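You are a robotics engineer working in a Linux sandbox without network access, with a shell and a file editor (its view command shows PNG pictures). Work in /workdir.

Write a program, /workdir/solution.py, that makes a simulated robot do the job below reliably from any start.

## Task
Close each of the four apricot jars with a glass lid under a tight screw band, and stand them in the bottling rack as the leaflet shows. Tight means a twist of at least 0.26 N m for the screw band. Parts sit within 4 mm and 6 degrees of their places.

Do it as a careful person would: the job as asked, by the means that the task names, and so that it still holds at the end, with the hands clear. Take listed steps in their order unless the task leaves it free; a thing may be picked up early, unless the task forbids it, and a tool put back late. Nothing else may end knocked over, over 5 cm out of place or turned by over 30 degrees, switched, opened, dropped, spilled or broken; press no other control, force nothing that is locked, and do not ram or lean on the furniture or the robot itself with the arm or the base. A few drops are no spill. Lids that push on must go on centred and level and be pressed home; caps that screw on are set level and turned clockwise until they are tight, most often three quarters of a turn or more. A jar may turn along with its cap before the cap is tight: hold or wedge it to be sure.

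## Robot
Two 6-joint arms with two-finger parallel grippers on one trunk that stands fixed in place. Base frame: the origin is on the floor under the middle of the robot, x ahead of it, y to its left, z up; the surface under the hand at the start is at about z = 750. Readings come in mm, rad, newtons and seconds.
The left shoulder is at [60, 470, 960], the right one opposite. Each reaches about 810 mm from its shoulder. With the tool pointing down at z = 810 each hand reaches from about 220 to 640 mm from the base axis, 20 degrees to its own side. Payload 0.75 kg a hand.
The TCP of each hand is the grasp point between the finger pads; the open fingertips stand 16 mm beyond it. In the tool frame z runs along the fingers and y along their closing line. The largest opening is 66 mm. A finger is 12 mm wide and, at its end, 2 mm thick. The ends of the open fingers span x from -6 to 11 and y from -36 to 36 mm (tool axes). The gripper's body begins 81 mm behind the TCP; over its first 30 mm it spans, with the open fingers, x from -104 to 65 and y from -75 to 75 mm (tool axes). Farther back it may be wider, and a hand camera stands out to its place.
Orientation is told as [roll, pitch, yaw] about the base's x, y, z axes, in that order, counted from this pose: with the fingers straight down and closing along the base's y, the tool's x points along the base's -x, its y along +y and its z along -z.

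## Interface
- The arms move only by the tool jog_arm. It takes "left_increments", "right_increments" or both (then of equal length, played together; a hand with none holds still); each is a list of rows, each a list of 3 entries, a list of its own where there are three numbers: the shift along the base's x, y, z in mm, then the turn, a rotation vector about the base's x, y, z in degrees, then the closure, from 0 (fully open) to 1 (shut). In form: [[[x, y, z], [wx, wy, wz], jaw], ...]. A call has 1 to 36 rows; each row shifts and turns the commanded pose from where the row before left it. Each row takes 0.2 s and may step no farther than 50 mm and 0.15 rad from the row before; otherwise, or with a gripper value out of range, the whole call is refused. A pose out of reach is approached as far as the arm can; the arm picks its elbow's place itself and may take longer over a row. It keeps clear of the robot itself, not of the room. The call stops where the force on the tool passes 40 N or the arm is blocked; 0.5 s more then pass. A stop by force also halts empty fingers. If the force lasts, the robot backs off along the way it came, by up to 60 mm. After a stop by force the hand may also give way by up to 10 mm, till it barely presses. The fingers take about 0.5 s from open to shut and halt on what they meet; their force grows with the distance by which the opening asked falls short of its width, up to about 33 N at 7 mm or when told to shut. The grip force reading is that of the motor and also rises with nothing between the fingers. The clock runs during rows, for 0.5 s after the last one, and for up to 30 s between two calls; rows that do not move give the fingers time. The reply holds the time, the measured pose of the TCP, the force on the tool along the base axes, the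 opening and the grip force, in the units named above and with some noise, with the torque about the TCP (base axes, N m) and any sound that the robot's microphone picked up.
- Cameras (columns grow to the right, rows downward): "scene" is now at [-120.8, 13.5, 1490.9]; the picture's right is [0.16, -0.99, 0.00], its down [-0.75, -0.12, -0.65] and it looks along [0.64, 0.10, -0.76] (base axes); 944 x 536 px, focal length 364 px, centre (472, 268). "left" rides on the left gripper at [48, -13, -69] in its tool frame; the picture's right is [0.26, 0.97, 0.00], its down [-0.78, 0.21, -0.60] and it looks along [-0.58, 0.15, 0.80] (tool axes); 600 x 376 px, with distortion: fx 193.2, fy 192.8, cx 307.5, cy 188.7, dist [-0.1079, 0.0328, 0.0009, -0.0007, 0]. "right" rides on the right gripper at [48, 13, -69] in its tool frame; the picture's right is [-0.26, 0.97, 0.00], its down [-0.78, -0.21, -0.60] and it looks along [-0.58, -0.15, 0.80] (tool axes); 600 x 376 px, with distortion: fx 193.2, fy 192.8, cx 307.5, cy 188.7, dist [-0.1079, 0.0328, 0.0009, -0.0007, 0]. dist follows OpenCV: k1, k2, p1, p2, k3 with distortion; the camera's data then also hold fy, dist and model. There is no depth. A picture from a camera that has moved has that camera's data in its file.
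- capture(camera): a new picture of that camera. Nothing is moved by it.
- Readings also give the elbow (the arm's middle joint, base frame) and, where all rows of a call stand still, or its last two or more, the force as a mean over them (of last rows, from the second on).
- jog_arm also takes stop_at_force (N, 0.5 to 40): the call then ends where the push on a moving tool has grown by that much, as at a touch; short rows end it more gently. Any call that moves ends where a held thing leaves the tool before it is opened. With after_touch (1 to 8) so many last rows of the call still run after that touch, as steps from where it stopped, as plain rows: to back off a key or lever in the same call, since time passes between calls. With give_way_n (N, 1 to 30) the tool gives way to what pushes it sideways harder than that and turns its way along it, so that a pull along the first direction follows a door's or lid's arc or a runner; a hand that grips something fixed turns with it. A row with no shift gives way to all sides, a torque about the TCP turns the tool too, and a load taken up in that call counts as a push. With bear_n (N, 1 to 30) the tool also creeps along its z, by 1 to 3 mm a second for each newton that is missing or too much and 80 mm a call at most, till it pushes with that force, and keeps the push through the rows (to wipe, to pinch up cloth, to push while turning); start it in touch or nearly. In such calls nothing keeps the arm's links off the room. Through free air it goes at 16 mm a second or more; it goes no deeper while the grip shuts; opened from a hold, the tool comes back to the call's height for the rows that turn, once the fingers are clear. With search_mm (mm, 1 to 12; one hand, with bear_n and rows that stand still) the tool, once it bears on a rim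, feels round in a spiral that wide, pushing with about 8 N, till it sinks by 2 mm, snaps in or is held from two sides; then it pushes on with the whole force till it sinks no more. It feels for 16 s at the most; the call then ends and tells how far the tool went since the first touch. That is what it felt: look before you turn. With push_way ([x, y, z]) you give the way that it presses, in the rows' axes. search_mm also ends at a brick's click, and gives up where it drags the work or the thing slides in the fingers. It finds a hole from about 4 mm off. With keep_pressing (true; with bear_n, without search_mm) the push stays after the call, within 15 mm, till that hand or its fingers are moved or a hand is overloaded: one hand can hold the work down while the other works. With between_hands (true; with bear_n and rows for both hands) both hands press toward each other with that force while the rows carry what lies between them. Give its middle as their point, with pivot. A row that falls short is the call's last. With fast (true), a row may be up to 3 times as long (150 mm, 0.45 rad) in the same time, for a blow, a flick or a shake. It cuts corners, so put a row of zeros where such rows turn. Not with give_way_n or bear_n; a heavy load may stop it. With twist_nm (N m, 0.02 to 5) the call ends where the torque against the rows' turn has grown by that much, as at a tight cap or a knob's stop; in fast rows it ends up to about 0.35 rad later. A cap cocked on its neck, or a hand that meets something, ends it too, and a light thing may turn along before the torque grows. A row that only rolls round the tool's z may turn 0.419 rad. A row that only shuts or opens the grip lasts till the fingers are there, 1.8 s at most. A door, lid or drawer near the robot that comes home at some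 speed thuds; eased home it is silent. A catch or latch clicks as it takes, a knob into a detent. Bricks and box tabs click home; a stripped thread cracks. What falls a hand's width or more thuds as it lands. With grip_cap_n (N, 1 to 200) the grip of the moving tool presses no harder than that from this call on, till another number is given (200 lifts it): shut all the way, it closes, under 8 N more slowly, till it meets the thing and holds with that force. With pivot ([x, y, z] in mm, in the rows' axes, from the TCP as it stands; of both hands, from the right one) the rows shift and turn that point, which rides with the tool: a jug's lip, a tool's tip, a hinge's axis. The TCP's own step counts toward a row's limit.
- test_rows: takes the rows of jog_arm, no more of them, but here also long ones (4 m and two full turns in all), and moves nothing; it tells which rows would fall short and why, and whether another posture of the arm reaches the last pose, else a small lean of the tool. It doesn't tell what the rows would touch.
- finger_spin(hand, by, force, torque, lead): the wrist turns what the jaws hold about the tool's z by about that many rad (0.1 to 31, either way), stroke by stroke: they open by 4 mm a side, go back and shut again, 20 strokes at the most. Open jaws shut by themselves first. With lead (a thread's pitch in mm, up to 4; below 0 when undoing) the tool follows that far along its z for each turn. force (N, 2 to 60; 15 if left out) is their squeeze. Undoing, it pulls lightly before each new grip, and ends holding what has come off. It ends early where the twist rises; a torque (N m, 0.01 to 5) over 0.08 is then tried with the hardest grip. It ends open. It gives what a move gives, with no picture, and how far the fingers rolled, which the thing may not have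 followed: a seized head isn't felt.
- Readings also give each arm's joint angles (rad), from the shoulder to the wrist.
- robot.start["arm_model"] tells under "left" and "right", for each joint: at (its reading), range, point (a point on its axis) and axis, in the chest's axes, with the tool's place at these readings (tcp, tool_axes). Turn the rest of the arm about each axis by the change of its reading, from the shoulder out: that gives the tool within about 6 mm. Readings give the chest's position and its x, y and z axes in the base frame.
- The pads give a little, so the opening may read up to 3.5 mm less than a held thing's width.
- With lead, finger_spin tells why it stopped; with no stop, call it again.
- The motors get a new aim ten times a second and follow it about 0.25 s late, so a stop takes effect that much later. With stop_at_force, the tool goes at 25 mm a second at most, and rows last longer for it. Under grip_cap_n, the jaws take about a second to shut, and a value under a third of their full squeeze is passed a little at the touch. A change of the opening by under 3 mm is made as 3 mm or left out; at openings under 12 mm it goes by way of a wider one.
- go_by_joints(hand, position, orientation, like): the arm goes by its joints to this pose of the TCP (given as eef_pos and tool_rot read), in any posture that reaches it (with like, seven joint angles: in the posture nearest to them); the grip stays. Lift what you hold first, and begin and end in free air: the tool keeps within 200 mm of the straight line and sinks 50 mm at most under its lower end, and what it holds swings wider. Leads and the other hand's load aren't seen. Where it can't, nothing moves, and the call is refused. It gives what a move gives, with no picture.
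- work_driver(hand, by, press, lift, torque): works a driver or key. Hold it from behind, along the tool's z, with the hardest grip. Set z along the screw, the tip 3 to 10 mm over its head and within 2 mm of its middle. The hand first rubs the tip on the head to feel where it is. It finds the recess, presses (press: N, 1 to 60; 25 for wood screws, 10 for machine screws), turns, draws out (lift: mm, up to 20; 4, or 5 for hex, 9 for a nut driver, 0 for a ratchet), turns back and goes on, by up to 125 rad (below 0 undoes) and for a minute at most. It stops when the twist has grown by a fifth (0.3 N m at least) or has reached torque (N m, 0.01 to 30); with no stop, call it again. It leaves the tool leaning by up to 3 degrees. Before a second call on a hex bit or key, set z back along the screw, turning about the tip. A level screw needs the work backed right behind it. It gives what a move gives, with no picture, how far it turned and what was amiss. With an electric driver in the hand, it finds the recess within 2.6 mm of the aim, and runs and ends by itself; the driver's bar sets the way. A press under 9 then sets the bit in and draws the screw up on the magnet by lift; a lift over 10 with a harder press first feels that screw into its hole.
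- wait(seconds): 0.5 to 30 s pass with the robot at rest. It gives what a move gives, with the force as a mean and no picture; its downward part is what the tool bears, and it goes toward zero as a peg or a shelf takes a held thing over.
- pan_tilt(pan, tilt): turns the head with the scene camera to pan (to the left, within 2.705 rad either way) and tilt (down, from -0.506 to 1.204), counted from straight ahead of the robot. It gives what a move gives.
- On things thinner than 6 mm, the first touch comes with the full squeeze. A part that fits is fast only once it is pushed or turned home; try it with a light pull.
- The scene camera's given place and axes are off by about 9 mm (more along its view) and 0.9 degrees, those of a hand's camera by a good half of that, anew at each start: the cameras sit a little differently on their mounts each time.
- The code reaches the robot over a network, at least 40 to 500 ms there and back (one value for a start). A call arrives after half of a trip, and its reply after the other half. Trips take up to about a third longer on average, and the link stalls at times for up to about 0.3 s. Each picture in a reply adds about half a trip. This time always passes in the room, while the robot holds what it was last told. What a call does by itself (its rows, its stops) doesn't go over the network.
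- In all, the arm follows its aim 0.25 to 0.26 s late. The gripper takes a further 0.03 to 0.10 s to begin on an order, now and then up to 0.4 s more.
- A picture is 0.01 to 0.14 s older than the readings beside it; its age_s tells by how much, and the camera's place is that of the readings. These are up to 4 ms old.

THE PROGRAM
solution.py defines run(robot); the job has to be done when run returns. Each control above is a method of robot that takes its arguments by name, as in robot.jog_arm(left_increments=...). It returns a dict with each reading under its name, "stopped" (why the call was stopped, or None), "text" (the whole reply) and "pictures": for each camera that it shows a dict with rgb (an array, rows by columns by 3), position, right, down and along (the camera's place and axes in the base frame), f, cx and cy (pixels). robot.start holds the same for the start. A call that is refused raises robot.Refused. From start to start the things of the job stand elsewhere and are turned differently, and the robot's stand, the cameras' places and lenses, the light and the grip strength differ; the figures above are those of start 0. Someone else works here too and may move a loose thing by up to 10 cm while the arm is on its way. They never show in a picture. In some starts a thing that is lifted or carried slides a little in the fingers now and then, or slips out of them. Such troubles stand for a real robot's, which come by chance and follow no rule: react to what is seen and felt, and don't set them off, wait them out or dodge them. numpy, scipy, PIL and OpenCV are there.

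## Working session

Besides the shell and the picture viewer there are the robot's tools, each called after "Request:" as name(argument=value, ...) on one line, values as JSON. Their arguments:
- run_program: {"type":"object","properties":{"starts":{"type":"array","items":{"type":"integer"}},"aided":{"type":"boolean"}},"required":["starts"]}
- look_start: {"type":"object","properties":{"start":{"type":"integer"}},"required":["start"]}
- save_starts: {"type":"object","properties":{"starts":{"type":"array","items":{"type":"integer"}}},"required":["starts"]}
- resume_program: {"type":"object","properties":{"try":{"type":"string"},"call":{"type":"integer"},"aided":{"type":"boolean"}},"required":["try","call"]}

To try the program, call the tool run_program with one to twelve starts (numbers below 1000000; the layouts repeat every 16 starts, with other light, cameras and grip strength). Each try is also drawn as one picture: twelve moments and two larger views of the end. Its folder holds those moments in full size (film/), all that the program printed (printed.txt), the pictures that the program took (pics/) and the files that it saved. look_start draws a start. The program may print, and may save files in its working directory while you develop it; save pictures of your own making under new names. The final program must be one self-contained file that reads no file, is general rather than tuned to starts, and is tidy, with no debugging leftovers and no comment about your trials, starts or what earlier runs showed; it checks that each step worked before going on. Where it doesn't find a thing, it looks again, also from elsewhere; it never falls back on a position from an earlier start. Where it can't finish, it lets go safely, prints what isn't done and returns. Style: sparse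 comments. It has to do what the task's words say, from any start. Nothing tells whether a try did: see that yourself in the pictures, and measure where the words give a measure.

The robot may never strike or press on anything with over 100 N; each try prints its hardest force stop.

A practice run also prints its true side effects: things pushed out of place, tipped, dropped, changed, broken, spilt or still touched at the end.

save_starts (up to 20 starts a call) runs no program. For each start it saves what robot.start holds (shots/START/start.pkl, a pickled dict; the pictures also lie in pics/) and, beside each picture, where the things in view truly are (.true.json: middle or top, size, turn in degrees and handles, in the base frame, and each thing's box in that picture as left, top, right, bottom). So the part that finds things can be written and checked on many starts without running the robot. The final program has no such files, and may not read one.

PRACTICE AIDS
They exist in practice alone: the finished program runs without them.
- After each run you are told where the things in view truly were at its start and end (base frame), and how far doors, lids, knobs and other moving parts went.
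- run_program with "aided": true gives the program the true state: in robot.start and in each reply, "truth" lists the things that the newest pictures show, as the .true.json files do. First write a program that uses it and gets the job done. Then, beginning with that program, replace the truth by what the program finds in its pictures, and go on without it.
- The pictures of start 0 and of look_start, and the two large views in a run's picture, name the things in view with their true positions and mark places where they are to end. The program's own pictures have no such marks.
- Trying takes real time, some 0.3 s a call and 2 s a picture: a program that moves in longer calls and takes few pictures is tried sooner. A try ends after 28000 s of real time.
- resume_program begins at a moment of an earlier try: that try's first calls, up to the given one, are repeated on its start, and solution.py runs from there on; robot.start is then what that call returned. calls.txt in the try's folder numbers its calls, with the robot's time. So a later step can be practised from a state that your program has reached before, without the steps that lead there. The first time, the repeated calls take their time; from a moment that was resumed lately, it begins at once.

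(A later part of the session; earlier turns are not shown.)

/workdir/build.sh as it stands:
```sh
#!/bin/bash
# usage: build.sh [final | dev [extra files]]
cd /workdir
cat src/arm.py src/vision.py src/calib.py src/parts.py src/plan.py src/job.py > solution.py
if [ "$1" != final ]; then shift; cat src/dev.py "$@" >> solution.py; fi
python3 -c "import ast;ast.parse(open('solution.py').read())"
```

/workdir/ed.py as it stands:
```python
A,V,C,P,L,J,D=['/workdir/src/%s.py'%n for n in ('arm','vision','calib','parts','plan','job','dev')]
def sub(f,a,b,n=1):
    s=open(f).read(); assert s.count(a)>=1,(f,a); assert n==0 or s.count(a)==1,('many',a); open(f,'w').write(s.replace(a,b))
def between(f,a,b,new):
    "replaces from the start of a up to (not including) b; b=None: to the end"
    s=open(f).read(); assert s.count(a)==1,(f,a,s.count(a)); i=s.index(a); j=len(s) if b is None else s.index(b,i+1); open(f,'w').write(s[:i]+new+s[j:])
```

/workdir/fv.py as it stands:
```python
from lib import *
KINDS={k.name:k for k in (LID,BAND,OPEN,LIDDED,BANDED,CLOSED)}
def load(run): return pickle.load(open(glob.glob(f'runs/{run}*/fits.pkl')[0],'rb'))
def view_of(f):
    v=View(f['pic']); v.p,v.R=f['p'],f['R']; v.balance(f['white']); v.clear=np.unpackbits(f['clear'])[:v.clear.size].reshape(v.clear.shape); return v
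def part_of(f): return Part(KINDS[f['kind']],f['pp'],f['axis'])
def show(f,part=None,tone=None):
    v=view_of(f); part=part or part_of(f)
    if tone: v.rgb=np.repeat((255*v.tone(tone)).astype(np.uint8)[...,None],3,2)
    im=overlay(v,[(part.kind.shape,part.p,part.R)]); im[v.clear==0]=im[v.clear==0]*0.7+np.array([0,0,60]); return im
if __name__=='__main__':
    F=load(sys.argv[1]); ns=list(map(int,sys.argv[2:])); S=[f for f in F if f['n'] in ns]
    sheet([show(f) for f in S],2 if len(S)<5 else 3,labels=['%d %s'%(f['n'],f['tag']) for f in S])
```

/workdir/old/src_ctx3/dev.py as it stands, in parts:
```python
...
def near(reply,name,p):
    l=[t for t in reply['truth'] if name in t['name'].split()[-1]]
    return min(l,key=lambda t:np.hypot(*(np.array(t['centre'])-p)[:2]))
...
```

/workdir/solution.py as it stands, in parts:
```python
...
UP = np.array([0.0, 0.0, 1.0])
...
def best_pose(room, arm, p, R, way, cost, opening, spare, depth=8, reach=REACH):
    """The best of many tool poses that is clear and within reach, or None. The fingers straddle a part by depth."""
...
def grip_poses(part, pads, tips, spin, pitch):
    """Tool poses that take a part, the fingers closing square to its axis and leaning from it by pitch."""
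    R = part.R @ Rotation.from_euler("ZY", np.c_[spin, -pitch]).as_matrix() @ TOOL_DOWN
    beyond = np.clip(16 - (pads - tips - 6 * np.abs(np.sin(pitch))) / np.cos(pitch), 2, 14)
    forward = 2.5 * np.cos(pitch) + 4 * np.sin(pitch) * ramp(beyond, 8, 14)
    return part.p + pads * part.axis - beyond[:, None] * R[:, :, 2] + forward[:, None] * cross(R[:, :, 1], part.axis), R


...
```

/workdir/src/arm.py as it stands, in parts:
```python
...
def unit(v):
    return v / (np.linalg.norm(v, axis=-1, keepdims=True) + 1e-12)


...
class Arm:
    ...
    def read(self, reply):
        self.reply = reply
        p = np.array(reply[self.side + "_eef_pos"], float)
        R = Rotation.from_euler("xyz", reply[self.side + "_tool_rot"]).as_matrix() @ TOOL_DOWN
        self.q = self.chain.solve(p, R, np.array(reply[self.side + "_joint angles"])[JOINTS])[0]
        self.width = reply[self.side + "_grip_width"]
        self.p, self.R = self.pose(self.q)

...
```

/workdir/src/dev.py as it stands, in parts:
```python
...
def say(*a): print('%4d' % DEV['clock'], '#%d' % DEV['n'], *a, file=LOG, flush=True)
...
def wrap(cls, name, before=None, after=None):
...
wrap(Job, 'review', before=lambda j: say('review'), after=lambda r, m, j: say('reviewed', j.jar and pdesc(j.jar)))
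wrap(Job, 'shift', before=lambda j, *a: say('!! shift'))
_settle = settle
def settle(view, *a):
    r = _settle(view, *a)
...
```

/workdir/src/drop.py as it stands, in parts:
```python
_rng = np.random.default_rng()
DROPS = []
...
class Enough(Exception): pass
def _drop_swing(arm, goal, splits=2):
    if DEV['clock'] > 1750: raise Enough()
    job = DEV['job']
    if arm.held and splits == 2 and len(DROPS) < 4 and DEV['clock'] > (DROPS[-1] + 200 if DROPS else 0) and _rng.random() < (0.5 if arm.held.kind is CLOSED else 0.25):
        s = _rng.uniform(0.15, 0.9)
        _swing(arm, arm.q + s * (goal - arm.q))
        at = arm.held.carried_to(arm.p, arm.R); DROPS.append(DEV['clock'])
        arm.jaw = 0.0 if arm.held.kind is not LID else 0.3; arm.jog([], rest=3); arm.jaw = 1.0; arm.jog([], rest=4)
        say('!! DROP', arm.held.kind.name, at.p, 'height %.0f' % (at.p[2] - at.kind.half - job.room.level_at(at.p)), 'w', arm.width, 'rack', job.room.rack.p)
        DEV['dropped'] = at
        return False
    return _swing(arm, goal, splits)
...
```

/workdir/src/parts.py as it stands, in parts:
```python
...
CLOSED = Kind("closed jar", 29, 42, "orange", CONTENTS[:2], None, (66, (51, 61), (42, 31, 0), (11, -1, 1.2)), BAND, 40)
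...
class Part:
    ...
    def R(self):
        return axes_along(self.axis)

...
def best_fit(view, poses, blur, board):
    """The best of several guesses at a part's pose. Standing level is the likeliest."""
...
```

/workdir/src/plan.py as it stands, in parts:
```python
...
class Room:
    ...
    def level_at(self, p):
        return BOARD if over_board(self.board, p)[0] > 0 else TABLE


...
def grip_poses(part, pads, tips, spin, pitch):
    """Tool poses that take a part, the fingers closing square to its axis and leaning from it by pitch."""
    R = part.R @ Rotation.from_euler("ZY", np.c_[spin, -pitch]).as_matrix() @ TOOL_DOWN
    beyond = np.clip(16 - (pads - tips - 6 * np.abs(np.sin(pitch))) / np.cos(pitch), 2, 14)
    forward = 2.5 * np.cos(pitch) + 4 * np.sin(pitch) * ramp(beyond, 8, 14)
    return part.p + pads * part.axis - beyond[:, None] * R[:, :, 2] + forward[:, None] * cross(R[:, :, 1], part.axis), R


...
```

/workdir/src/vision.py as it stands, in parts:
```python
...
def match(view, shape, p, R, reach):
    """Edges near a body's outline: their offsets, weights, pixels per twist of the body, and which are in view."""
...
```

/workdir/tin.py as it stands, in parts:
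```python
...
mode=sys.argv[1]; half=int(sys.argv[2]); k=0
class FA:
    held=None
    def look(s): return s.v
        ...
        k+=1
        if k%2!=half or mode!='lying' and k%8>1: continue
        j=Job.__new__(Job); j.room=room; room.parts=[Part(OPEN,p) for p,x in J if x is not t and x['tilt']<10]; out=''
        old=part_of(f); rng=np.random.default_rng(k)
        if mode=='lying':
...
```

```bash
cd /workdir && python3 - <<'EOF'
s=open('tin.py').read()
s=s.replace("old=part_of(f); rng","old=part_of(f); near=[b for b in tr(f['truth'],'band') if 36<np.linalg.norm(np.array(b['centre'])-t['centre'])<43]\n        if mode=='lying':\n            if not near: continue\n            old.kind=CLOSED; old.p=P+rng0.normal(0,2,3); old.axis=room.board.R@unit(np.array(near[0]['centre'])-t['centre'])\n        rng")
s=s.replace("class FA","rng0=np.random.default_rng(0)\nclass FA")
s=s.replace("if k%2!=half or mode!='lying' and k%8>1","if k%2!=half or k%(8 if mode!='lying' else 4)>1")
open('tin2.py','w').write(s)
EOF
(python3 tin2.py lying 0 > /tmp/a.txt 2>&1 &  python3 tin2.py lying 1 > /tmp/b.txt 2>&1; wait); sort /tmp/a.txt /tmp/b.txt | head -70
```

```text
144  300 o T 90 old e 1 T 90 az-180  | e 4 dz  1 T 90 az-180 s1.19 | e 4 dz  1 T 90 az-180 s1.19 | e 4 dz  1 T 90 az-180 s1.19
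144  303 o T 90 old e 1 T 90 az-180  | e 2 dz  1 T 90 az-179 s1.25 | e 2 dz  1 T 90 az-179 s1.24 | e 3 dz  1 T 90 az-179 s1.23
144  326 o T 90 old e 1 T 90 az-180  | e 2 dz  1 T 90 az-178 s0.93 | e 2 dz  1 T 90 az-178 s0.93 | e 2 dz  1 T 90 az-178 s0.93
144  329 o T 90 old e 1 T 90 az-180  | e 2 dz  1 T 90 az-179 s1.27 | e 2 dz  1 T 90 az-179 s1.28 | e 2 dz  1 T 90 az-179 s1.29
144  352 o T 90 old e 4 T 90 az-180  | e 2 dz -1 T 90 az-178 s0.96 | e 2 dz  1 T 90 az-179 s1.01 | lost                      
144  355 o T 90 old e 4 T 90 az-180  | e 3 dz -1 T 90 az-180 s1.23 | e 2 dz  1 T 90 az-179 s1.28 | e 2 dz  1 T 90 az-179 s1.28
144  378 o T 90 old e 3 T 90 az-180  | e 1 dz  0 T 90 az-179 s1.01 | e 2 dz  1 T 90 az-178 s1.01 | e 2 dz  1 T 90 az-178 s1.00
144  381 o T 90 old e 3 T 90 az-180  | e 2 dz  0 T 90 az-179 s1.24 | e 2 dz  1 T 90 az-179 s1.25 | e 2 dz  1 T 90 az-179 s1.25
144  404 o T 90 old e 5 T 90 az-180  | e 2 dz  1 T 90 az-180 s1.24 | e 2 dz  1 T 90 az-179 s1.24 | e 2 dz  1 T 90 az-180 s1.24
146  262 c T 89 old e 2 T 89 az 100  | e 3 dz  2 T 90 az 100 s1.37 | e 3 dz  2 T 90 az 100 s1.37 | e 3 dz  2 T 90 az 100 s1.37
146  264 o T 89 old e 5 T 89 az 100  | e 3 dz  2 T 90 az 100 s1.36 | e 3 dz  2 T 91 az 100 s1.36 | e 3 dz  3 T 90 az 100 s1.36
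146  276 o T 89 old e 2 T 89 az 100  | lost                       | lost                       | lost                      
146  279 o T 89 old e 2 T 89 az 100  | e 2 dz  1 T 89 az 100 s1.18 | e 2 dz  1 T 89 az 100 s1.18 | e 2 dz  1 T 89 az 100 s1.18
146  306 o T 89 old e 3 T 89 az 100  | e 3 dz  1 T 89 az 100 s1.18 | e 3 dz  1 T 89 az 100 s1.18 | e 3 dz  1 T 89 az 100 s1.18
146  316 o T 89 old e 2 T 89 az 100  | e 1 dz -0 T 93 az  99 s0.95 | e 1 dz -1 T 93 az  99 s0.94 | e 1 dz -0 T 92 az  99 s0.95
146  350 o T 90 old e 2 T 90 az 109  | e10 dz  0 T 90 az 115 s1.13 | e10 dz  0 T 90 az 115 s1.13 | e10 dz  0 T 90 az 115 s1.13
146  361 o T 90 old e 3 T 90 az 109  | e 2 dz  1 T 90 az 110 s1.38 | e 2 dz  0 T 90 az 110 s1.40 | e 2 dz  0 T 90 az 110 s1.40
146  389 o T 90 old e 2 T 90 az 109  | e 2 dz  0 T 90 az 110 s1.29 | e 2 dz  0 T 90 az 110 s1.29 | e 2 dz  0 T 90 az 110 s1.29
146  405 o T 90 old e 2 T 90 az 109  | e 2 dz -1 T 90 az 109 s1.13 | e 1 dz  0 T 90 az 109 s1.18 | lost                      
146  429 o T 90 old e 2 T 90 az 109  | e 2 dz -0 T 90 az 109 s0.89 | e 2 dz  0 T 90 az 109 s0.89 | e 8 dz  4 T 80 az 110 s0.77
146  438 o T 90 old e 2 T 90 az 109  | e 2 dz  0 T 90 az 110 s1.06 | e 2 dz  0 T 90 az 110 s1.07 | lost                      
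146  465 o T 90 old e 1 T 90 az 109  | e 2 dz  1 T 90 az 109 s0.88 | e 1 dz  0 T 90 az 110 s0.89 | e10 dz -2 T 75 az 103 s0.75
147  525 o T101 old e 2 T102 az 177  | e 8 dz -7 T 90 az 179 s0.80 | e11 dz -7 T 90 az 179 s0.71 | e 8 dz -7 T 90 az 179 s0.80
148  458 c T 75 old e 2 T 74 az  90  | e 3 dz  1 T 78 az  88 s1.23 | e 3 dz  0 T 78 az  88 s1.24 | e 3 dz  0 T 78 az  88 s1.24
148  460 o T 75 old e 1 T 74 az  90  | e 3 dz  1 T 77 az  88 s1.26 | e 3 dz  1 T 77 az  88 s1.26 | e 3 dz  1 T 77 az  88 s1.26
148  487 o T 75 old e 5 T 74 az  90  | e 5 dz -2 T 79 az  88 s1.08 | e 5 dz -2 T 79 az  88 s1.06 | e 5 dz -2 T 79 az  88 s1.08
148  493 o T 75 old e 2 T 74 az  90  | lost                       | lost                       | lost                      
148  517 o T 75 old e 3 T 74 az  90  | e 2 dz  1 T 76 az  89 s1.16 | e15 dz-10 T 83 az  85 s0.76 | e11 dz -7 T 81 az  86 s1.10
148  528 o T 75 old e 5 T 74 az  90  | e 4 dz -1 T 78 az  88 s1.12 | e 4 dz -1 T 79 az  88 s1.12 | e 4 dz -1 T 79 az  88 s1.12
150  882 o T 90 old e 3 T 90 az 124  | e 2 dz  1 T 90 az 123 s1.04 | e 2 dz  1 T 90 az 123 s1.04 | e 2 dz  1 T 90 az 123 s1.04
150  909 o T 90 old e 5 T 90 az 124  | e 2 dz  1 T 90 az 124 s1.11 | e 2 dz  1 T 90 az 124 s1.11 | e 2 dz  1 T 90 az 124 s1.11
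150  918 o T 90 old e 5 T 90 az 124  | e 2 dz  1 T 90 az 124 s1.20 | e 2 dz  1 T 90 az 124 s1.20 | e 2 dz  1 T 90 az 124 s1.20
152  789 c T 90 old e 5 T 90 az 121  | e 1 dz  1 T 90 az 121 s1.30 | e 1 dz  1 T 90 az 121 s1.30 | e 1 dz  1 T 90 az 121 s1.30
152  813 c T 90 old e 5 T 90 az 121  | e 1 dz  1 T 90 az 120 s1.22 | e 1 dz  1 T 90 az 120 s1.22 | e 1 dz  1 T 90 az 120 s1.21
152  824 c T 90 old e 3 T 90 az 121  | e 1 dz  1 T 90 az 120 s1.20 | e 1 dz  1 T 90 az 120 s1.20 | e 1 dz  1 T 90 az 120 s1.20
154  903 c T 90 old e 3 T 90 az -63  | e 2 dz  1 T 90 az -64 s1.25 | e 2 dz  0 T 90 az -64 s1.29 | e 2 dz  0 T 90 az -64 s1.29
157  631 c T 50 old e 3 T 50 az -97  | e 7 dz -6 T 45 az -98 s1.04 | lost                       | lost                      
157  638 c T 50 old e 3 T 50 az -97  | e 1 dz  1 T 52 az -96 s1.12 | lost                       | lost                      
157  650 c T 50 old e 3 T 50 az -97  | e 1 dz -0 T 49 az -96 s1.14 | lost                       | lost                      
157  652 c T 50 old e 3 T 50 az -97  | e 2 dz  0 T 49 az -97 s1.13 | e126 dz-25 T 90 az-141 s0.80 | e132 dz-25 T 90 az-144 s0.72
157  709 o T 90 old e 4 T 90 az-179  | e 2 dz  1 T 90 az-179 s0.84 | e 2 dz  1 T 90 az-179 s0.84 | e 2 dz  1 T 90 az-179 s0.84
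157 1019 o T 90 old e 1 T 90 az  17  | e 2 dz -1 T 90 az  17 s0.88 | e 1 dz  1 T 90 az  17 s0.89 | e 1 dz  1 T 90 az  17 s0.89
157 1022 o T 90 old e 4 T 90 az  17  | e 1 dz  1 T 90 az  17 s0.87 | e 1 dz  1 T 90 az  17 s0.87 | e 1 dz  1 T 90 az  17 s0.87
157 1049 o T 90 old e 4 T 90 az  17  | e 2 dz  1 T 90 az  17 s0.72 | e 2 dz  1 T 90 az  17 s0.73 | lost                      
157 1058 o T 90 old e 1 T 90 az  17  | e 3 dz  1 T 90 az  18 s0.88 | e 3 dz  1 T 90 az  18 s0.88 | e 3 dz  1 T 90 az  18 s0.88
157 1073 o T 90 old e 5 T 90 az  17  | e 2 dz  1 T 90 az  17 s0.88 | e 1 dz  1 T 90 az  17 s0.88 | e 1 dz  1 T 90 az  17 s0.88
157 1076 o T 90 old e 4 T 90 az  17  | e 2 dz  1 T 90 az  17 s0.78 | lost                       | lost                      
158  681 o T 90 old e 4 T 90 az -15  | e 4 dz  4 T 90 az -15 s0.82 | e 3 dz  1 T 90 az -15 s0.74 | e 3 dz  1 T 90 az -15 s0.74
158  691 o T 90 old e 5 T 90 az -15  | e 3 dz  1 T 90 az -15 s0.73 | e 3 dz  1 T 90 az -15 s0.72 | e 3 dz  1 T 90 az -15 s0.72
```

```bash
cd /workdir && (python3 tin.py up 0 > /tmp/a.txt 2>&1 &  python3 tin.py up 1 > /tmp/b.txt 2>&1; wait); cat /tmp/a.txt /tmp/b.txt > /tmp/c.txt; wc -l /tmp/c.txt; python3 - <<'EOF'
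import re
bad=[0,0]
for l in open('/tmp/c.txt'):
    f=l.split('|'); ok=[]
    for x in f[1:]:
        m=re.match(r' e *(\d+) dz *(\S+) T *(\d+)',x); ok.append(bool(m) and int(m[1])<7 and int(m[3])<5)
    if not all(ok): print(l.rstrip())
EOF
```

```text
207 /tmp/c.txt
100  495 o T  0 old e 6 T  0 az   0  | e 6 dz  0 T  0 az   0 s1.24 | e32 dz  0 T  0 az   0 s1.03
t82  527 o T  0 old e 1 T  0 az   0  | e 1 dz  0 T  0 az   0 s1.12 | e11 dz  0 T  0 az   0 s0.95
t83  428 o T  0 old e 1 T  0 az   0  | e 1 dz -0 T  0 az   0 s1.03 | e29 dz-13 T 90 az   2 s0.89
t84  679 o T  0 old e 3 T  0 az   0  | e 3 dz  0 T  0 az   0 s1.19 | e12 dz  0 T  0 az   0 s0.95
t87  650 c T  0 old e 0 T  0 az   0  | e 0 dz  0 T  0 az   0 s1.34 | lost
t92  233 c T  0 old e 1 T  0 az   0  | e 1 dz  0 T  0 az   0 s1.49 | lost
t92  432 o T  0 old e 7 T  0 az   0  | e 7 dz -0 T  0 az   0 s1.01 | e 7 dz  0 T  0 az   0 s1.01
t92  637 o T  0 old e 7 T  0 az   0  | e 7 dz  0 T  0 az   0 s0.83 | lost
t94   84 o T  0 old e 1 T  0 az   0  | e 1 dz -0 T  0 az   0 s1.05 | e85 dz-25 T 90 az -83 s0.82
t94  607 c T  0 old e 0 T  0 az   0  | e 0 dz  0 T  0 az   0 s1.44 | lost
113   84 o T  0 old e11 T  0 az   0  | e12 dz  0 T  0 az   0 s1.25 | e20 dz-13 T 90 az  14 s0.79
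114  784 c T  0 old e 1 T  0 az   0  | e 1 dz  0 T  0 az   0 s1.14 | lost
116  866 c T  0 old e 1 T  0 az   0  | e 1 dz  0 T  0 az   0 s1.34 | lost
117  622 o T  0 old e 0 T  0 az   0  | e 0 dz  0 T  0 az   0 s1.27 | e27 dz-13 T 90 az -46 s0.90
118  242 c T  0 old e 2 T  0 az   0  | e 2 dz  0 T  0 az   0 s1.34 | lost
118  449 o T  0 old e 2 T  0 az   0  | e 2 dz -0 T  0 az   0 s1.05 | e 9 dz -0 T  0 az   0 s0.90
120  221 c T  0 old e 2 T  0 az   0  | e 2 dz  0 T  0 az   0 s1.23 | lost
121  664 o T  0 old e 1 T  0 az   0  | e 1 dz  0 T  0 az   0 s1.01 | e28 dz-13 T 90 az  -7 s0.85
122  590 c T  0 old e 2 T  0 az   0  | e 2 dz -0 T  0 az   0 s1.26 | lost
122  798 c T  0 old e 2 T  0 az   0  | e 2 dz -0 T  0 az   0 s1.20 | lost
123  737 c T  0 old e 1 T  0 az   0  | e 1 dz  0 T  0 az   0 s1.25 | lost
144   82 o T  0 old e 3 T  0 az   0  | e 3 dz  0 T  0 az   0 s1.19 | e37 dz-13 T 90 az  28 s0.93
144 1054 o T  0 old e14 T  0 az   0  | lost                       | lost
147  252 o T  0 old e 1 T  0 az   0  | e 1 dz -0 T  0 az   0 s1.08 | e29 dz-13 T 90 az   1 s0.96
147  422 c T  7 old e11 T  0 az   0  | e11 dz -3 T  0 az   0 s1.04 | e 3 dz  1 T  0 az   0 s1.02
150  236 c T  0 old e 1 T  0 az   0  | e 1 dz  0 T  0 az   0 s1.20 | lost
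152  761 c T  0 old e 1 T  0 az   0  | e 1 dz -0 T  0 az   0 s1.22 | lost
154  687 o T  0 old e 1 T  0 az   0  | e 1 dz -0 T  0 az   0 s0.99 | e24 dz-13 T 90 az  37 s0.89
154  935 c T  0 old e 2 T  0 az   0  | e 2 dz -0 T  0 az   0 s1.22 | lost
157  870 o T  0 old e 1 T  0 az   0  | e 1 dz  0 T  0 az   0 s1.11 | e46 dz-13 T 90 az  87 s0.90
100  847 c T  0 old e 1 T  0 az   0  | e 1 dz  0 T  0 az   0 s1.25 | lost
106  780 c T  0 old e 1 T  0 az   0  | e 1 dz  0 T  0 az   0 s1.19 | lost
t80  413 c T  0 old e 2 T  0 az   0  | e 2 dz  0 T  0 az   0 s1.37 | lost
t82  529 o T  0 old e 1 T  0 az   0  | e 1 dz -0 T  0 az   0 s1.05 | e11 dz  7 T 39 az 172 s1.06
t83  430 o T  0 old e 1 T  0 az   0  | e 1 dz -0 T  0 az   0 s1.06 | e38 dz-13 T 90 az -17 s0.89
t84  226 c T  0 old e 1 T  0 az   0  | e 1 dz -0 T  0 az   0 s1.30 | lost
t84  681 o T  0 old e 4 T  0 az   0  | e 4 dz  0 T  0 az   0 s1.11 | e51 dz-13 T 90 az -62 s0.85
t87  652 c T  0 old e 0 T  0 az   0  | e 0 dz  0 T  0 az   0 s1.22 | lost
t92  434 o T  0 old e 1 T  0 az   0  | e 1 dz -0 T  0 az   0 s1.11 | e20 dz-13 T 90 az -77 s0.92
t93  439 o T  0 old e 0 T  0 az   0  | e 0 dz -0 T  0 az   0 s1.25 | e22 dz-13 T 90 az -62 s0.92
t94  104 o T  0 old e 2 T  0 az   0  | e 2 dz  0 T  0 az   0 s1.18 | e17 dz  0 T  0 az   0 s0.88
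t94  633 o T  0 old e 1 T  0 az   0  | e 1 dz -0 T  0 az   0 s1.08 | e 7 dz -0 T  0 az   0 s0.96
113   95 o T  0 old e 6 T  0 az   0  | e 6 dz  0 T  0 az   0 s1.44 | e11 dz  0 T 57 az  23 s0.93
113  581 c T  0 old e 1 T  0 az   0  | e 1 dz  0 T  0 az   0 s1.32 | lost
114   82 o T  0 old e 3 T  0 az   0  | e 3 dz  0 T  0 az   0 s0.98 | e59 dz-25 T 90 az -38 s0.84
114  609 c T  0 old e 1 T  0 az   0  | e 1 dz  0 T  0 az   0 s1.12 | lost
116  694 c T  0 old e 1 T  0 az   0  | e 1 dz -0 T  0 az   0 s1.32 | lost
116  868 c T  0 old e 1 T  0 az   0  | e 1 dz  0 T  0 az   0 s1.37 | lost
117  252 o T  0 old e 1 T  0 az   0  | e 1 dz -0 T  0 az   0 s1.17 | e 7 dz -0 T  0 az   0 s0.97
117  653 o T  0 old e 2 T  0 az   0  | e 2 dz  0 T  0 az   0 s1.34 | e53 dz-13 T 90 az  81 s0.78
118  244 c T  0 old e 2 T  0 az   0  | e 2 dz  0 T  0 az   0 s1.21 | lost
118  451 o T  0 old e 2 T  0 az   0  | e 2 dz -0 T  0 az   0 s1.03 | e12 dz -0 T  0 az   0 s0.86
121  235 c T  0 old e 2 T  0 az   0  | e 2 dz  0 T  0 az   0 s1.45 | lost
122  592 c T  0 old e 2 T  0 az   0  | e 2 dz -0 T  0 az   0 s1.27 | lost
123   82 o T  0 old e 1 T  0 az   0  | e 1 dz  0 T  0 az   0 s1.14 | e 8 dz -0 T  0 az   0 s0.98
123  555 c T  0 old e 0 T  0 az   0  | e 0 dz  0 T  0 az   0 s1.24 | lost
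123  739 c T  0 old e 1 T  0 az   0  | e 1 dz  0 T  0 az   0 s1.28 | lost
125  802 c T  0 old e 2 T  0 az   0  | e 2 dz  0 T  0 az   0 s1.16 | lost
127  449 c T  0 old e 1 T  0 az   0  | e 1 dz -0 T  0 az   0 s1.21 | lost
144   84 o T  0 old e 3 T  0 az   0  | e 3 dz  0 T  0 az   0 s1.12 | e 8 dz -0 T  0 az   0 s0.96
144  580 c T  0 old e 2 T  0 az   0  | e 2 dz  0 T  0 az   0 s1.36 | lost
144  983 c T  0 old e 3 T  0 az   0  | e 3 dz  0 T  0 az   0 s1.40 | lost
144 1063 o T  0 old e14 T  0 az   0  | lost                       | lost
147  254 o T  0 old e 1 T  0 az   0  | e 1 dz  0 T  0 az   0 s1.06 | e35 dz-13 T 90 az  -2 s0.93
147  463 c T 22 old e21 T 70 az -22  | e31 dz -9 T  0 az   0 s0.81 | e30 dz -9 T  0 az   0 s0.85
150  270 o T  0 old e 1 T  0 az   0  | e 1 dz  0 T  0 az   0 s0.94 | e12 dz  0 T  0 az   0 s0.82
150  853 c T  0 old e 0 T  0 az   0  | e 0 dz  0 T  0 az   0 s1.31 | lost
152  455 o T  0 old e 1 T  0 az   0  | e 1 dz  0 T  0 az   0 s1.10 | e12 dz -0 T  0 az   0 s0.92
152  767 c T  0 old e 0 T  0 az   0  | e 0 dz -0 T  0 az   0 s1.35 | lost
154  689 o T  0 old e 1 T  0 az   0  | e 1 dz -0 T  0 az   0 s0.99 | e12 dz -0 T  0 az   0 s0.78
154  937 c T  0 old e 2 T  0 az   0  | e 2 dz -0 T  0 az   0 s1.23 | lost
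157  280 c T  0 old e19 T 87 az -30  | lost                       | lost
157  454 c T  0 old e14 T  0 az   0  | lost                       | lost
157  669 c T  0 old e 1 T  0 az   0  | e 1 dz  0 T  0 az   0 s1.33 | e125 dz-13 T 90 az-164 s0.73
157  983 c T  0 old e 0 T  0 az   0  | e 0 dz  0 T  0 az   0 s1.37 | lost
158  637 o T  2 old e 2 T  0 az   0  | e 2 dz -1 T  0 az   0 s0.71 | lost
```

```bash
cd /workdir && cat > e.py <<'EOF'
from ed import *
sub(J,'''        found = best_fit(view, [part], 7, self.room)
        if found.score < 1.2:
''','''        foot = part.p - 12 * part.axis
        standing = Part(part.kind, [*foot[:2], self.room.level_at(foot) + part.kind.half])
        found = best_fit(view, [part, standing] if part.tilt > 55 else [part], 7, self.room)
        if found.score < 1.2:
''')
EOF
python3 e.py; tail -1 tfall.py; (python3 tfall.py 0 > /tmp/a.txt 2>&1 &  python3 tfall.py 1 > /tmp/b.txt 2>&1; wait); sort /tmp/a.txt /tmp/b.txt
```

```text
    print(c['run'][-3:],c['n'],kind.name[:4],p,tilt,'| e',(f.p-P).round(),'T%.0f az%.0f s%.2f'%(f.tilt,np.degrees(np.arctan2(*f.axis[1::-1])),f.score),'|','bed %s %s'%(bed.p.round(),bed.axis.round(1)) if bed else 'direct' if g else 'NONE',g and '%s c%.1f lean%.0f'%(g.arm.side[0],g.cost,np.degrees(np.arccos(-g.R[2,2]))),'%.1fs %.1fs'%(t1,time.time()-t),flush=True)
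144 289 clos [320, -20, 778] 90 | e [1. 1. 1.] T90 az-179 s1.38 | direct r c3.5 lean46 1.6s 0.0s
145 106 open [488, -142, 790] 90 | e [3. 2. 1.] T90 az-107 s1.16 | bed [ 340. -120.  779.] [-0.7 -0.7  0. ] r c1.7 lean4 1.6s 3.0s
146 259 clos [500, 122, 820] 89 | e [ 2.  1. -1.] T87 az104 s1.19 | NONE None 1.4s 6.6s
147 241 clos [203, -75, 779] 90 | e [-1. -0. -0.] T90 az-92 s1.07 | NONE None 1.5s 7.1s
147 819 clos [321, -178, 778] 90 | e [-1.  0.  1.] T90 az-122 s1.47 | direct r c2.1 lean38 1.6s 0.0s
148 455 clos [510, 58, 817] 75 | e [ 1. -4.  1.] T79 az88 s1.18 | direct l c3.3 lean32 1.5s 0.0s
150 291 open [442, -281, 792] 95 | e [ 6. -6. -1.] T90 az-92 s1.02 | direct r c1.9 lean22 0.9s 0.0s
150 522 open [286, 235, 778] 90 | e [-6.  5.  1.] T90 az152 s0.93 | bed [320. 120. 779.] [-0.7  0.7  0. ] l c0.2 lean3 1.4s 1.9s
150 871 clos [224, -126, 778] 90 | e [ 0. -1.  1.] T90 az124 s1.33 | NONE None 1.4s 6.4s
151 105 open [255, -94, 779] 90 | e [ 3.  2. -0.] T90 az-142 s1.12 | bed [ 320. -120.  779.] [-0.7 -0.7  0. ] r c0.4 lean9 1.4s 1.6s
152 786 clos [228, -84, 778] 90 | e [ 0. -1.  1.] T90 az121 s1.37 | NONE None 1.3s 6.3s
154 278 open [280, 163, 779] 90 | e [ 2. -2.  0.] T90 az-179 s0.89 | bed [320. 120. 779.] [-0.  1.  0.] l c0.3 lean2 1.3s 3.1s
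154 892 clos [416, -28, 791] 90 | e [ 0. -1. -0.] T90 az-68 s1.01 | direct r c2.0 lean25 1.4s 0.0s
156 106 open [295, -138, 779] 90 | e [ 2.  1. -0.] T90 az-145 s1.00 | direct r c2.4 lean41 1.4s 0.0s
157 277 clos [453, -14, 818] 78 | e [ 2. -1. -1.] T76 az-131 s0.99 | direct r c2.7 lean68 1.4s 0.0s
157 451 clos [457, -20, 816] 50 | e [-2. -2.  2.] T100 az-50 s0.99 | direct r c5.1 lean45 1.2s 0.0s
158 103 open [429, -180, 790] 90 | e [-2.  1. 14.] T0 az0 s1.08 | direct r c0.0 lean0 0.8s 0.0s
158 447 clos [503, 117, 806] 61 | e [-0.  2.  2.] T59 az-29 s1.14 | bed [340. 120. 779.] [-0.7  0.7  0. ] l c4.5 lean22 1.3s 3.3s
158 656 open [332, 133, 779] 90 | e [ 3.  1. -0.] T90 az-174 s0.95 | direct r c2.1 lean37 1.4s 0.0s
```

```bash
cd /workdir && cp src/plan.py /tmp/plan_keep.py && python3 - <<'EOF'
from ed import *
sub(L,"/ np.cos(pitch), 2, 14)","/ np.cos(pitch), 9 if part.tilt > 55 else 2, 14)")
EOF
(python3 tfall.py 0 > /tmp/a.txt 2>&1 &  python3 tfall.py 1 > /tmp/b.txt 2>&1; wait); sort /tmp/a.txt /tmp/b.txt | cut -d'|' -f1,3; cp /tmp/plan_keep.py src/plan.py
```

```text
144 289 clos [320, -20, 778] 90 | direct r c2.1 lean18 1.5s 0.0s
145 106 open [488, -142, 790] 90 | direct r c5.7 lean46 1.5s 0.0s
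146 259 clos [500, 122, 820] 89 | direct l c5.2 lean32 1.5s 0.0s
147 241 clos [203, -75, 779] 90 | NONE None 1.6s 7.0s
147 819 clos [321, -178, 778] 90 | direct r c2.1 lean38 1.7s 0.0s
148 455 clos [510, 58, 817] 75 | direct l c2.2 lean17 1.5s 0.0s
150 291 open [442, -281, 792] 95 | direct r c1.9 lean22 0.9s 0.0s
150 522 open [286, 235, 778] 90 | bed [320. 120. 779.] [-0.7  0.7  0. ] l c0.2 lean3 1.4s 2.0s
150 871 clos [224, -126, 778] 90 | bed [ 320. -140.  779.] [-0.7 -0.7  0. ] r c2.3 lean37 1.5s 2.5s
151 105 open [255, -94, 779] 90 | bed [ 320. -120.  779.] [-0.7 -0.7  0. ] r c0.4 lean9 1.3s 1.6s
152 786 clos [228, -84, 778] 90 | bed [320. -80. 779.] [-0.7 -0.7  0. ] r c1.4 lean29 1.4s 2.3s
154 278 open [280, 163, 779] 90 | bed [320. 120. 779.] [-0.7  0.7  0. ] l c0.3 lean2 1.3s 1.7s
154 892 clos [416, -28, 791] 90 | direct r c1.9 lean37 1.3s 0.0s
156 106 open [295, -138, 779] 90 | direct r c2.0 lean19 1.4s 0.0s
157 277 clos [453, -14, 818] 78 | direct r c2.1 lean22 1.4s 0.0s
157 451 clos [457, -20, 816] 50 | direct r c4.1 lean30 1.4s 0.0s
158 103 open [429, -180, 790] 90 | direct r c0.0 lean0 0.7s 0.0s
158 447 clos [503, 117, 806] 61 | bed [340. 120. 779.] [-0.7  0.7  0. ] l c4.1 lean22 1.4s 3.9s
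158 656 open [332, 133, 779] 90 | direct l c1.9 lean23 1.5s 0.0s
```

```bash
cd /workdir && cat > e.py <<'EOF'
from ed import *
sub(L,"FALLEN_GRIPS = [(11, -1, 0), (-8, -20, 0.8)]","FALLEN_GRIPS = [(11, -1, 0), (-8, -20, 0.8), (8, None, 1.0)]")
sub(L,'''    """Tool poses that take a part, the fingers closing square to its axis and leaning from it by pitch."""
''','''    """Tool poses that take a part, the fingers closing square to its axis and leaning from it by pitch.
    With no height given for the fingertips, they end just past the axis."""
''')
sub(L,'''    beyond = np.clip(16 - (pads - tips - 6 * np.abs(np.sin(pitch))) / np.cos(pitch), 2, 14)
''','''    past = np.full(len(pitch), 7.0) if tips is None else (pads - tips - 6 * np.abs(np.sin(pitch))) / np.cos(pitch)
    beyond = np.clip(16 - past, 2, 14)
''')
sub(L,'''    return best_pose(room, arm, place - R @ held.p, R, np.tile(UP, (len(R), 1)), cost, held.kind.opening, spare, 8, reach)
''','''    ways = np.tile(UP, (len(R), 1))
    return best_pose(room, arm, place - R @ held.p, R, ways, cost, held.kind.opening, spare, reach=reach)
''')
sub(J,'''"""Moves one of some parts to a free place this far off the middle. A fallen jar may have to stay on its side."""''','''"""Moves one of some parts to a free place off the middle. A fallen jar may have to stay on its side."""''')
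EOF
python3 e.py; awk 'length>120{print FILENAME": "FNR}' src/{arm,vision,calib,parts,plan,job}.py; (python3 tfall.py 0 > /tmp/a.txt 2>&1 &  python3 tfall.py 1 > /tmp/b.txt 2>&1; wait); sort /tmp/a.txt /tmp/b.txt | cut -d'|' -f1,3; python3 tplan.py 4 13 10; ./build.sh final; python3 -m pyflakes solution.py
```

```text
144 289 clos [320, -20, 778] 90 | direct r c3.1 lean18 2.0s 0.0s
145 106 open [488, -142, 790] 90 | bed [ 340. -120.  779.] [-0.7 -0.7  0. ] r c1.7 lean4 2.0s 4.0s
146 259 clos [500, 122, 820] 89 | direct l c6.4 lean32 1.8s 0.0s
147 241 clos [203, -75, 779] 90 | NONE None 1.9s 8.9s
147 819 clos [321, -178, 778] 90 | direct r c2.1 lean38 2.1s 0.0s
148 455 clos [510, 58, 817] 75 | direct l c3.3 lean32 1.9s 0.0s
150 291 open [442, -281, 792] 95 | direct r c1.9 lean22 1.1s 0.0s
150 522 open [286, 235, 778] 90 | bed [320. 120. 779.] [-0.7  0.7  0. ] l c0.2 lean3 1.8s 2.6s
150 871 clos [224, -126, 778] 90 | NONE None 1.9s 9.1s
151 105 open [255, -94, 779] 90 | bed [ 320. -120.  779.] [-0.7 -0.7  0. ] r c0.4 lean9 1.9s 2.0s
152 786 clos [228, -84, 778] 90 | bed [320. -80. 779.] [-0.7 -0.7  0. ] r c2.4 lean29 1.9s 3.4s
154 278 open [280, 163, 779] 90 | bed [320. 120. 779.] [-0.  1.  0.] l c0.3 lean2 1.7s 3.8s
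154 892 clos [416, -28, 791] 90 | direct r c2.0 lean25 1.8s 0.0s
156 106 open [295, -138, 779] 90 | direct r c2.4 lean41 1.7s 0.0s
157 277 clos [453, -14, 818] 78 | direct r c2.7 lean68 1.8s 0.0s
157 451 clos [457, -20, 816] 50 | direct r c5.0 lean30 1.6s 0.0s
158 103 open [429, -180, 790] 90 | direct r c0.0 lean0 0.7s 0.0s
158 447 clos [503, 117, 806] 61 | bed [340. 120. 779.] [-0.7  0.7  0. ] l c4.5 lean22 1.7s 4.6s
158 656 open [332, 133, 779] 90 | direct r c2.1 lean37 1.8s 0.0s
4 t25  | (320,0 l0.3) l0.0/p0 l0.0/p0 r0.0/p0 l1.5/p40 | (320,0 l0.3) l0.0/p0 l0.0/p0 r0.0/p0 l0.5/p23 | (320,0 l0.3) r1.8/p40 r0.6/p24 l0.1/p7 l0.5/p15 | (320,0 l0.3) r4.2/p72T73 r0.7/p24 l0.1/p7 l0.1/p8
13 t23  | (320,0 l0.3) r0.0/p0 l0.0/p0 l0.0/p0 r1.0/p31 | (320,0 l0.3) r0.0/p0 l0.0/p0 l0.0/p0 l0.5/p23 | (320,0 l0.3) l0.0/p0 r0.0/p0 r0.5/p16 r0.4/p15 | (320,0 l0.3) l1.9/p72T90 r1.6/p40 r0.7/p24 l0.1/p0
10 t19  | (320,-20 l0.3) l1.8/p39 l0.1/p0 l0.1/p0 l0.7/p23 | (320,0 l0.3) l0.0/p0 r0.0/p0 l0.0/p0 l0.3/p15 | (320,0 l0.3) r0.0/p0 l0.0/p0 r0.4/p8 l0.2/p8 | (320,0 l0.3) r0.3/p16 l0.6/p32T33 r2.9/p48 l0.0/p0
python3.13: No module named pyflakes
```

```bash
cd /workdir && for d in runs/053* runs/054*; do echo $d $(stat -c '%w %y' $d/log.txt | awk '{print substr($2,1,8), substr($5,1,8)}') $(tail -1 $d/log.txt); done
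```

```text
runs/053_start113 11:59:12 12:43:28 1308 #770 end
runs/053_start114 12:00:40 12:39:33 1137 #808 end
runs/053_start116 11:59:12 12:53:04 1426 #892 end
runs/053_start117 11:59:53 12:38:10 1121 #781 end
runs/053_start118 12:00:39 12:43:31 1267 #786 end
runs/053_start119 12:00:37 12:36:46 1105 #766 end
runs/053_start120 11:59:52 12:37:28 1158 #746 end
runs/053_start121 11:59:13 12:42:58 1230 #836 end
runs/053_start122 11:59:49 12:42:16 1253 #822 end
runs/053_start123 11:59:53 12:37:26 1109 #764 end
runs/053_start125 12:00:40 12:44:18 1287 #828 end
runs/053_start127 11:59:13 12:41:14 1158 #825 end
runs/054_start144 13:05:04 13:44:36 1510 #1069 end
runs/054_start145 13:04:16 13:11:52 287 #186 end
runs/054_start146 13:03:37 13:22:44 655 #471 end
runs/054_start147 13:04:18 13:43:46 1370 #965 end
runs/054_start148 13:05:20 13:28:44 868 #538 end
runs/054_start150 13:04:16 13:47:19 1733 #933 end
runs/054_start151 13:04:21 13:11:07 245 #165 end
runs/054_start152 13:03:36 13:40:05 1347 #829 end
runs/054_start154 13:05:01 13:45:15 1551 #962 end
runs/054_start156 13:05:03 13:42:23 1480 #938 end
runs/054_start157 13:03:36 13:48:22 1637 #1082 end
runs/054_start158 13:03:38 13:33:33 1064 #716 end
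```

```bash
cd /workdir && python3 - <<'EOF'
s=open('src/drop.py').read()
s=s.replace("if DEV['clock'] > 1750: raise Enough()","if DEV['n'] > 580: raise Enough()")
s=s.replace("if arm.held and splits == 2 and len(DROPS) < 4 and DEV['clock'] > (DROPS[-1] + 200 if DROPS else 0) and _rng.random() < (0.5 if arm.held.kind is CLOSED else 0.25):",
 "if arm.held and arm.held.kind.mass and splits == 2 and DEV['n'] < 500 and DEV['n'] > (DROPS[-1] + 120 if DROPS else 0) and _rng.random() < (0.8 if arm.held.kind is CLOSED else 0.5):")
s=s.replace("DROPS.append(DEV['clock'])","DROPS.append(DEV['n'])")
open('src/drop.py','w').write(s)
s=open('src/dev.py').read()
s=s.replace("wrap(Job, 'shift', before=lambda j, *a: say('!! shift'))","wrap(Job, 'shift', before=lambda j, *a: say('!! shift'))\nwrap(Job, 'set_down', before=lambda j, arm, place, axis=UP: axis[2] < 0.5 and say('!! bed', place, axis))\nwrap(Job, 'search', before=lambda j, k: say('!! search', k.name))")
open('src/dev.py','w').write(s)
EOF
cp -r src old/src_i; ./build.sh dev src/drop.py; python3 - <<'EOF'
# unresolved global names
import symtable,builtins
s=open('/workdir/solution.py').read(); top=symtable.symtable(s,'s','exec'); defined={x.get_name() for x in top.get_symbols() if x.is_assigned() or x.is_imported() or x.is_namespace()}
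def walk(t):
    for x in t.get_symbols():
        if x.is_global() and x.is_referenced() and x.get_name() not in defined and not hasattr(builtins,x.get_name()): print(t.get_name(),x.get_name())
    for c in t.get_children(): walk(c)
walk(top)
import re
print(set(re.findall(r'self\.(\w+)\(',s))-set(re.findall(r'def (\w+)',s)))
EOF
```

```text
restore STATE
run STATE
{'outline'}
```

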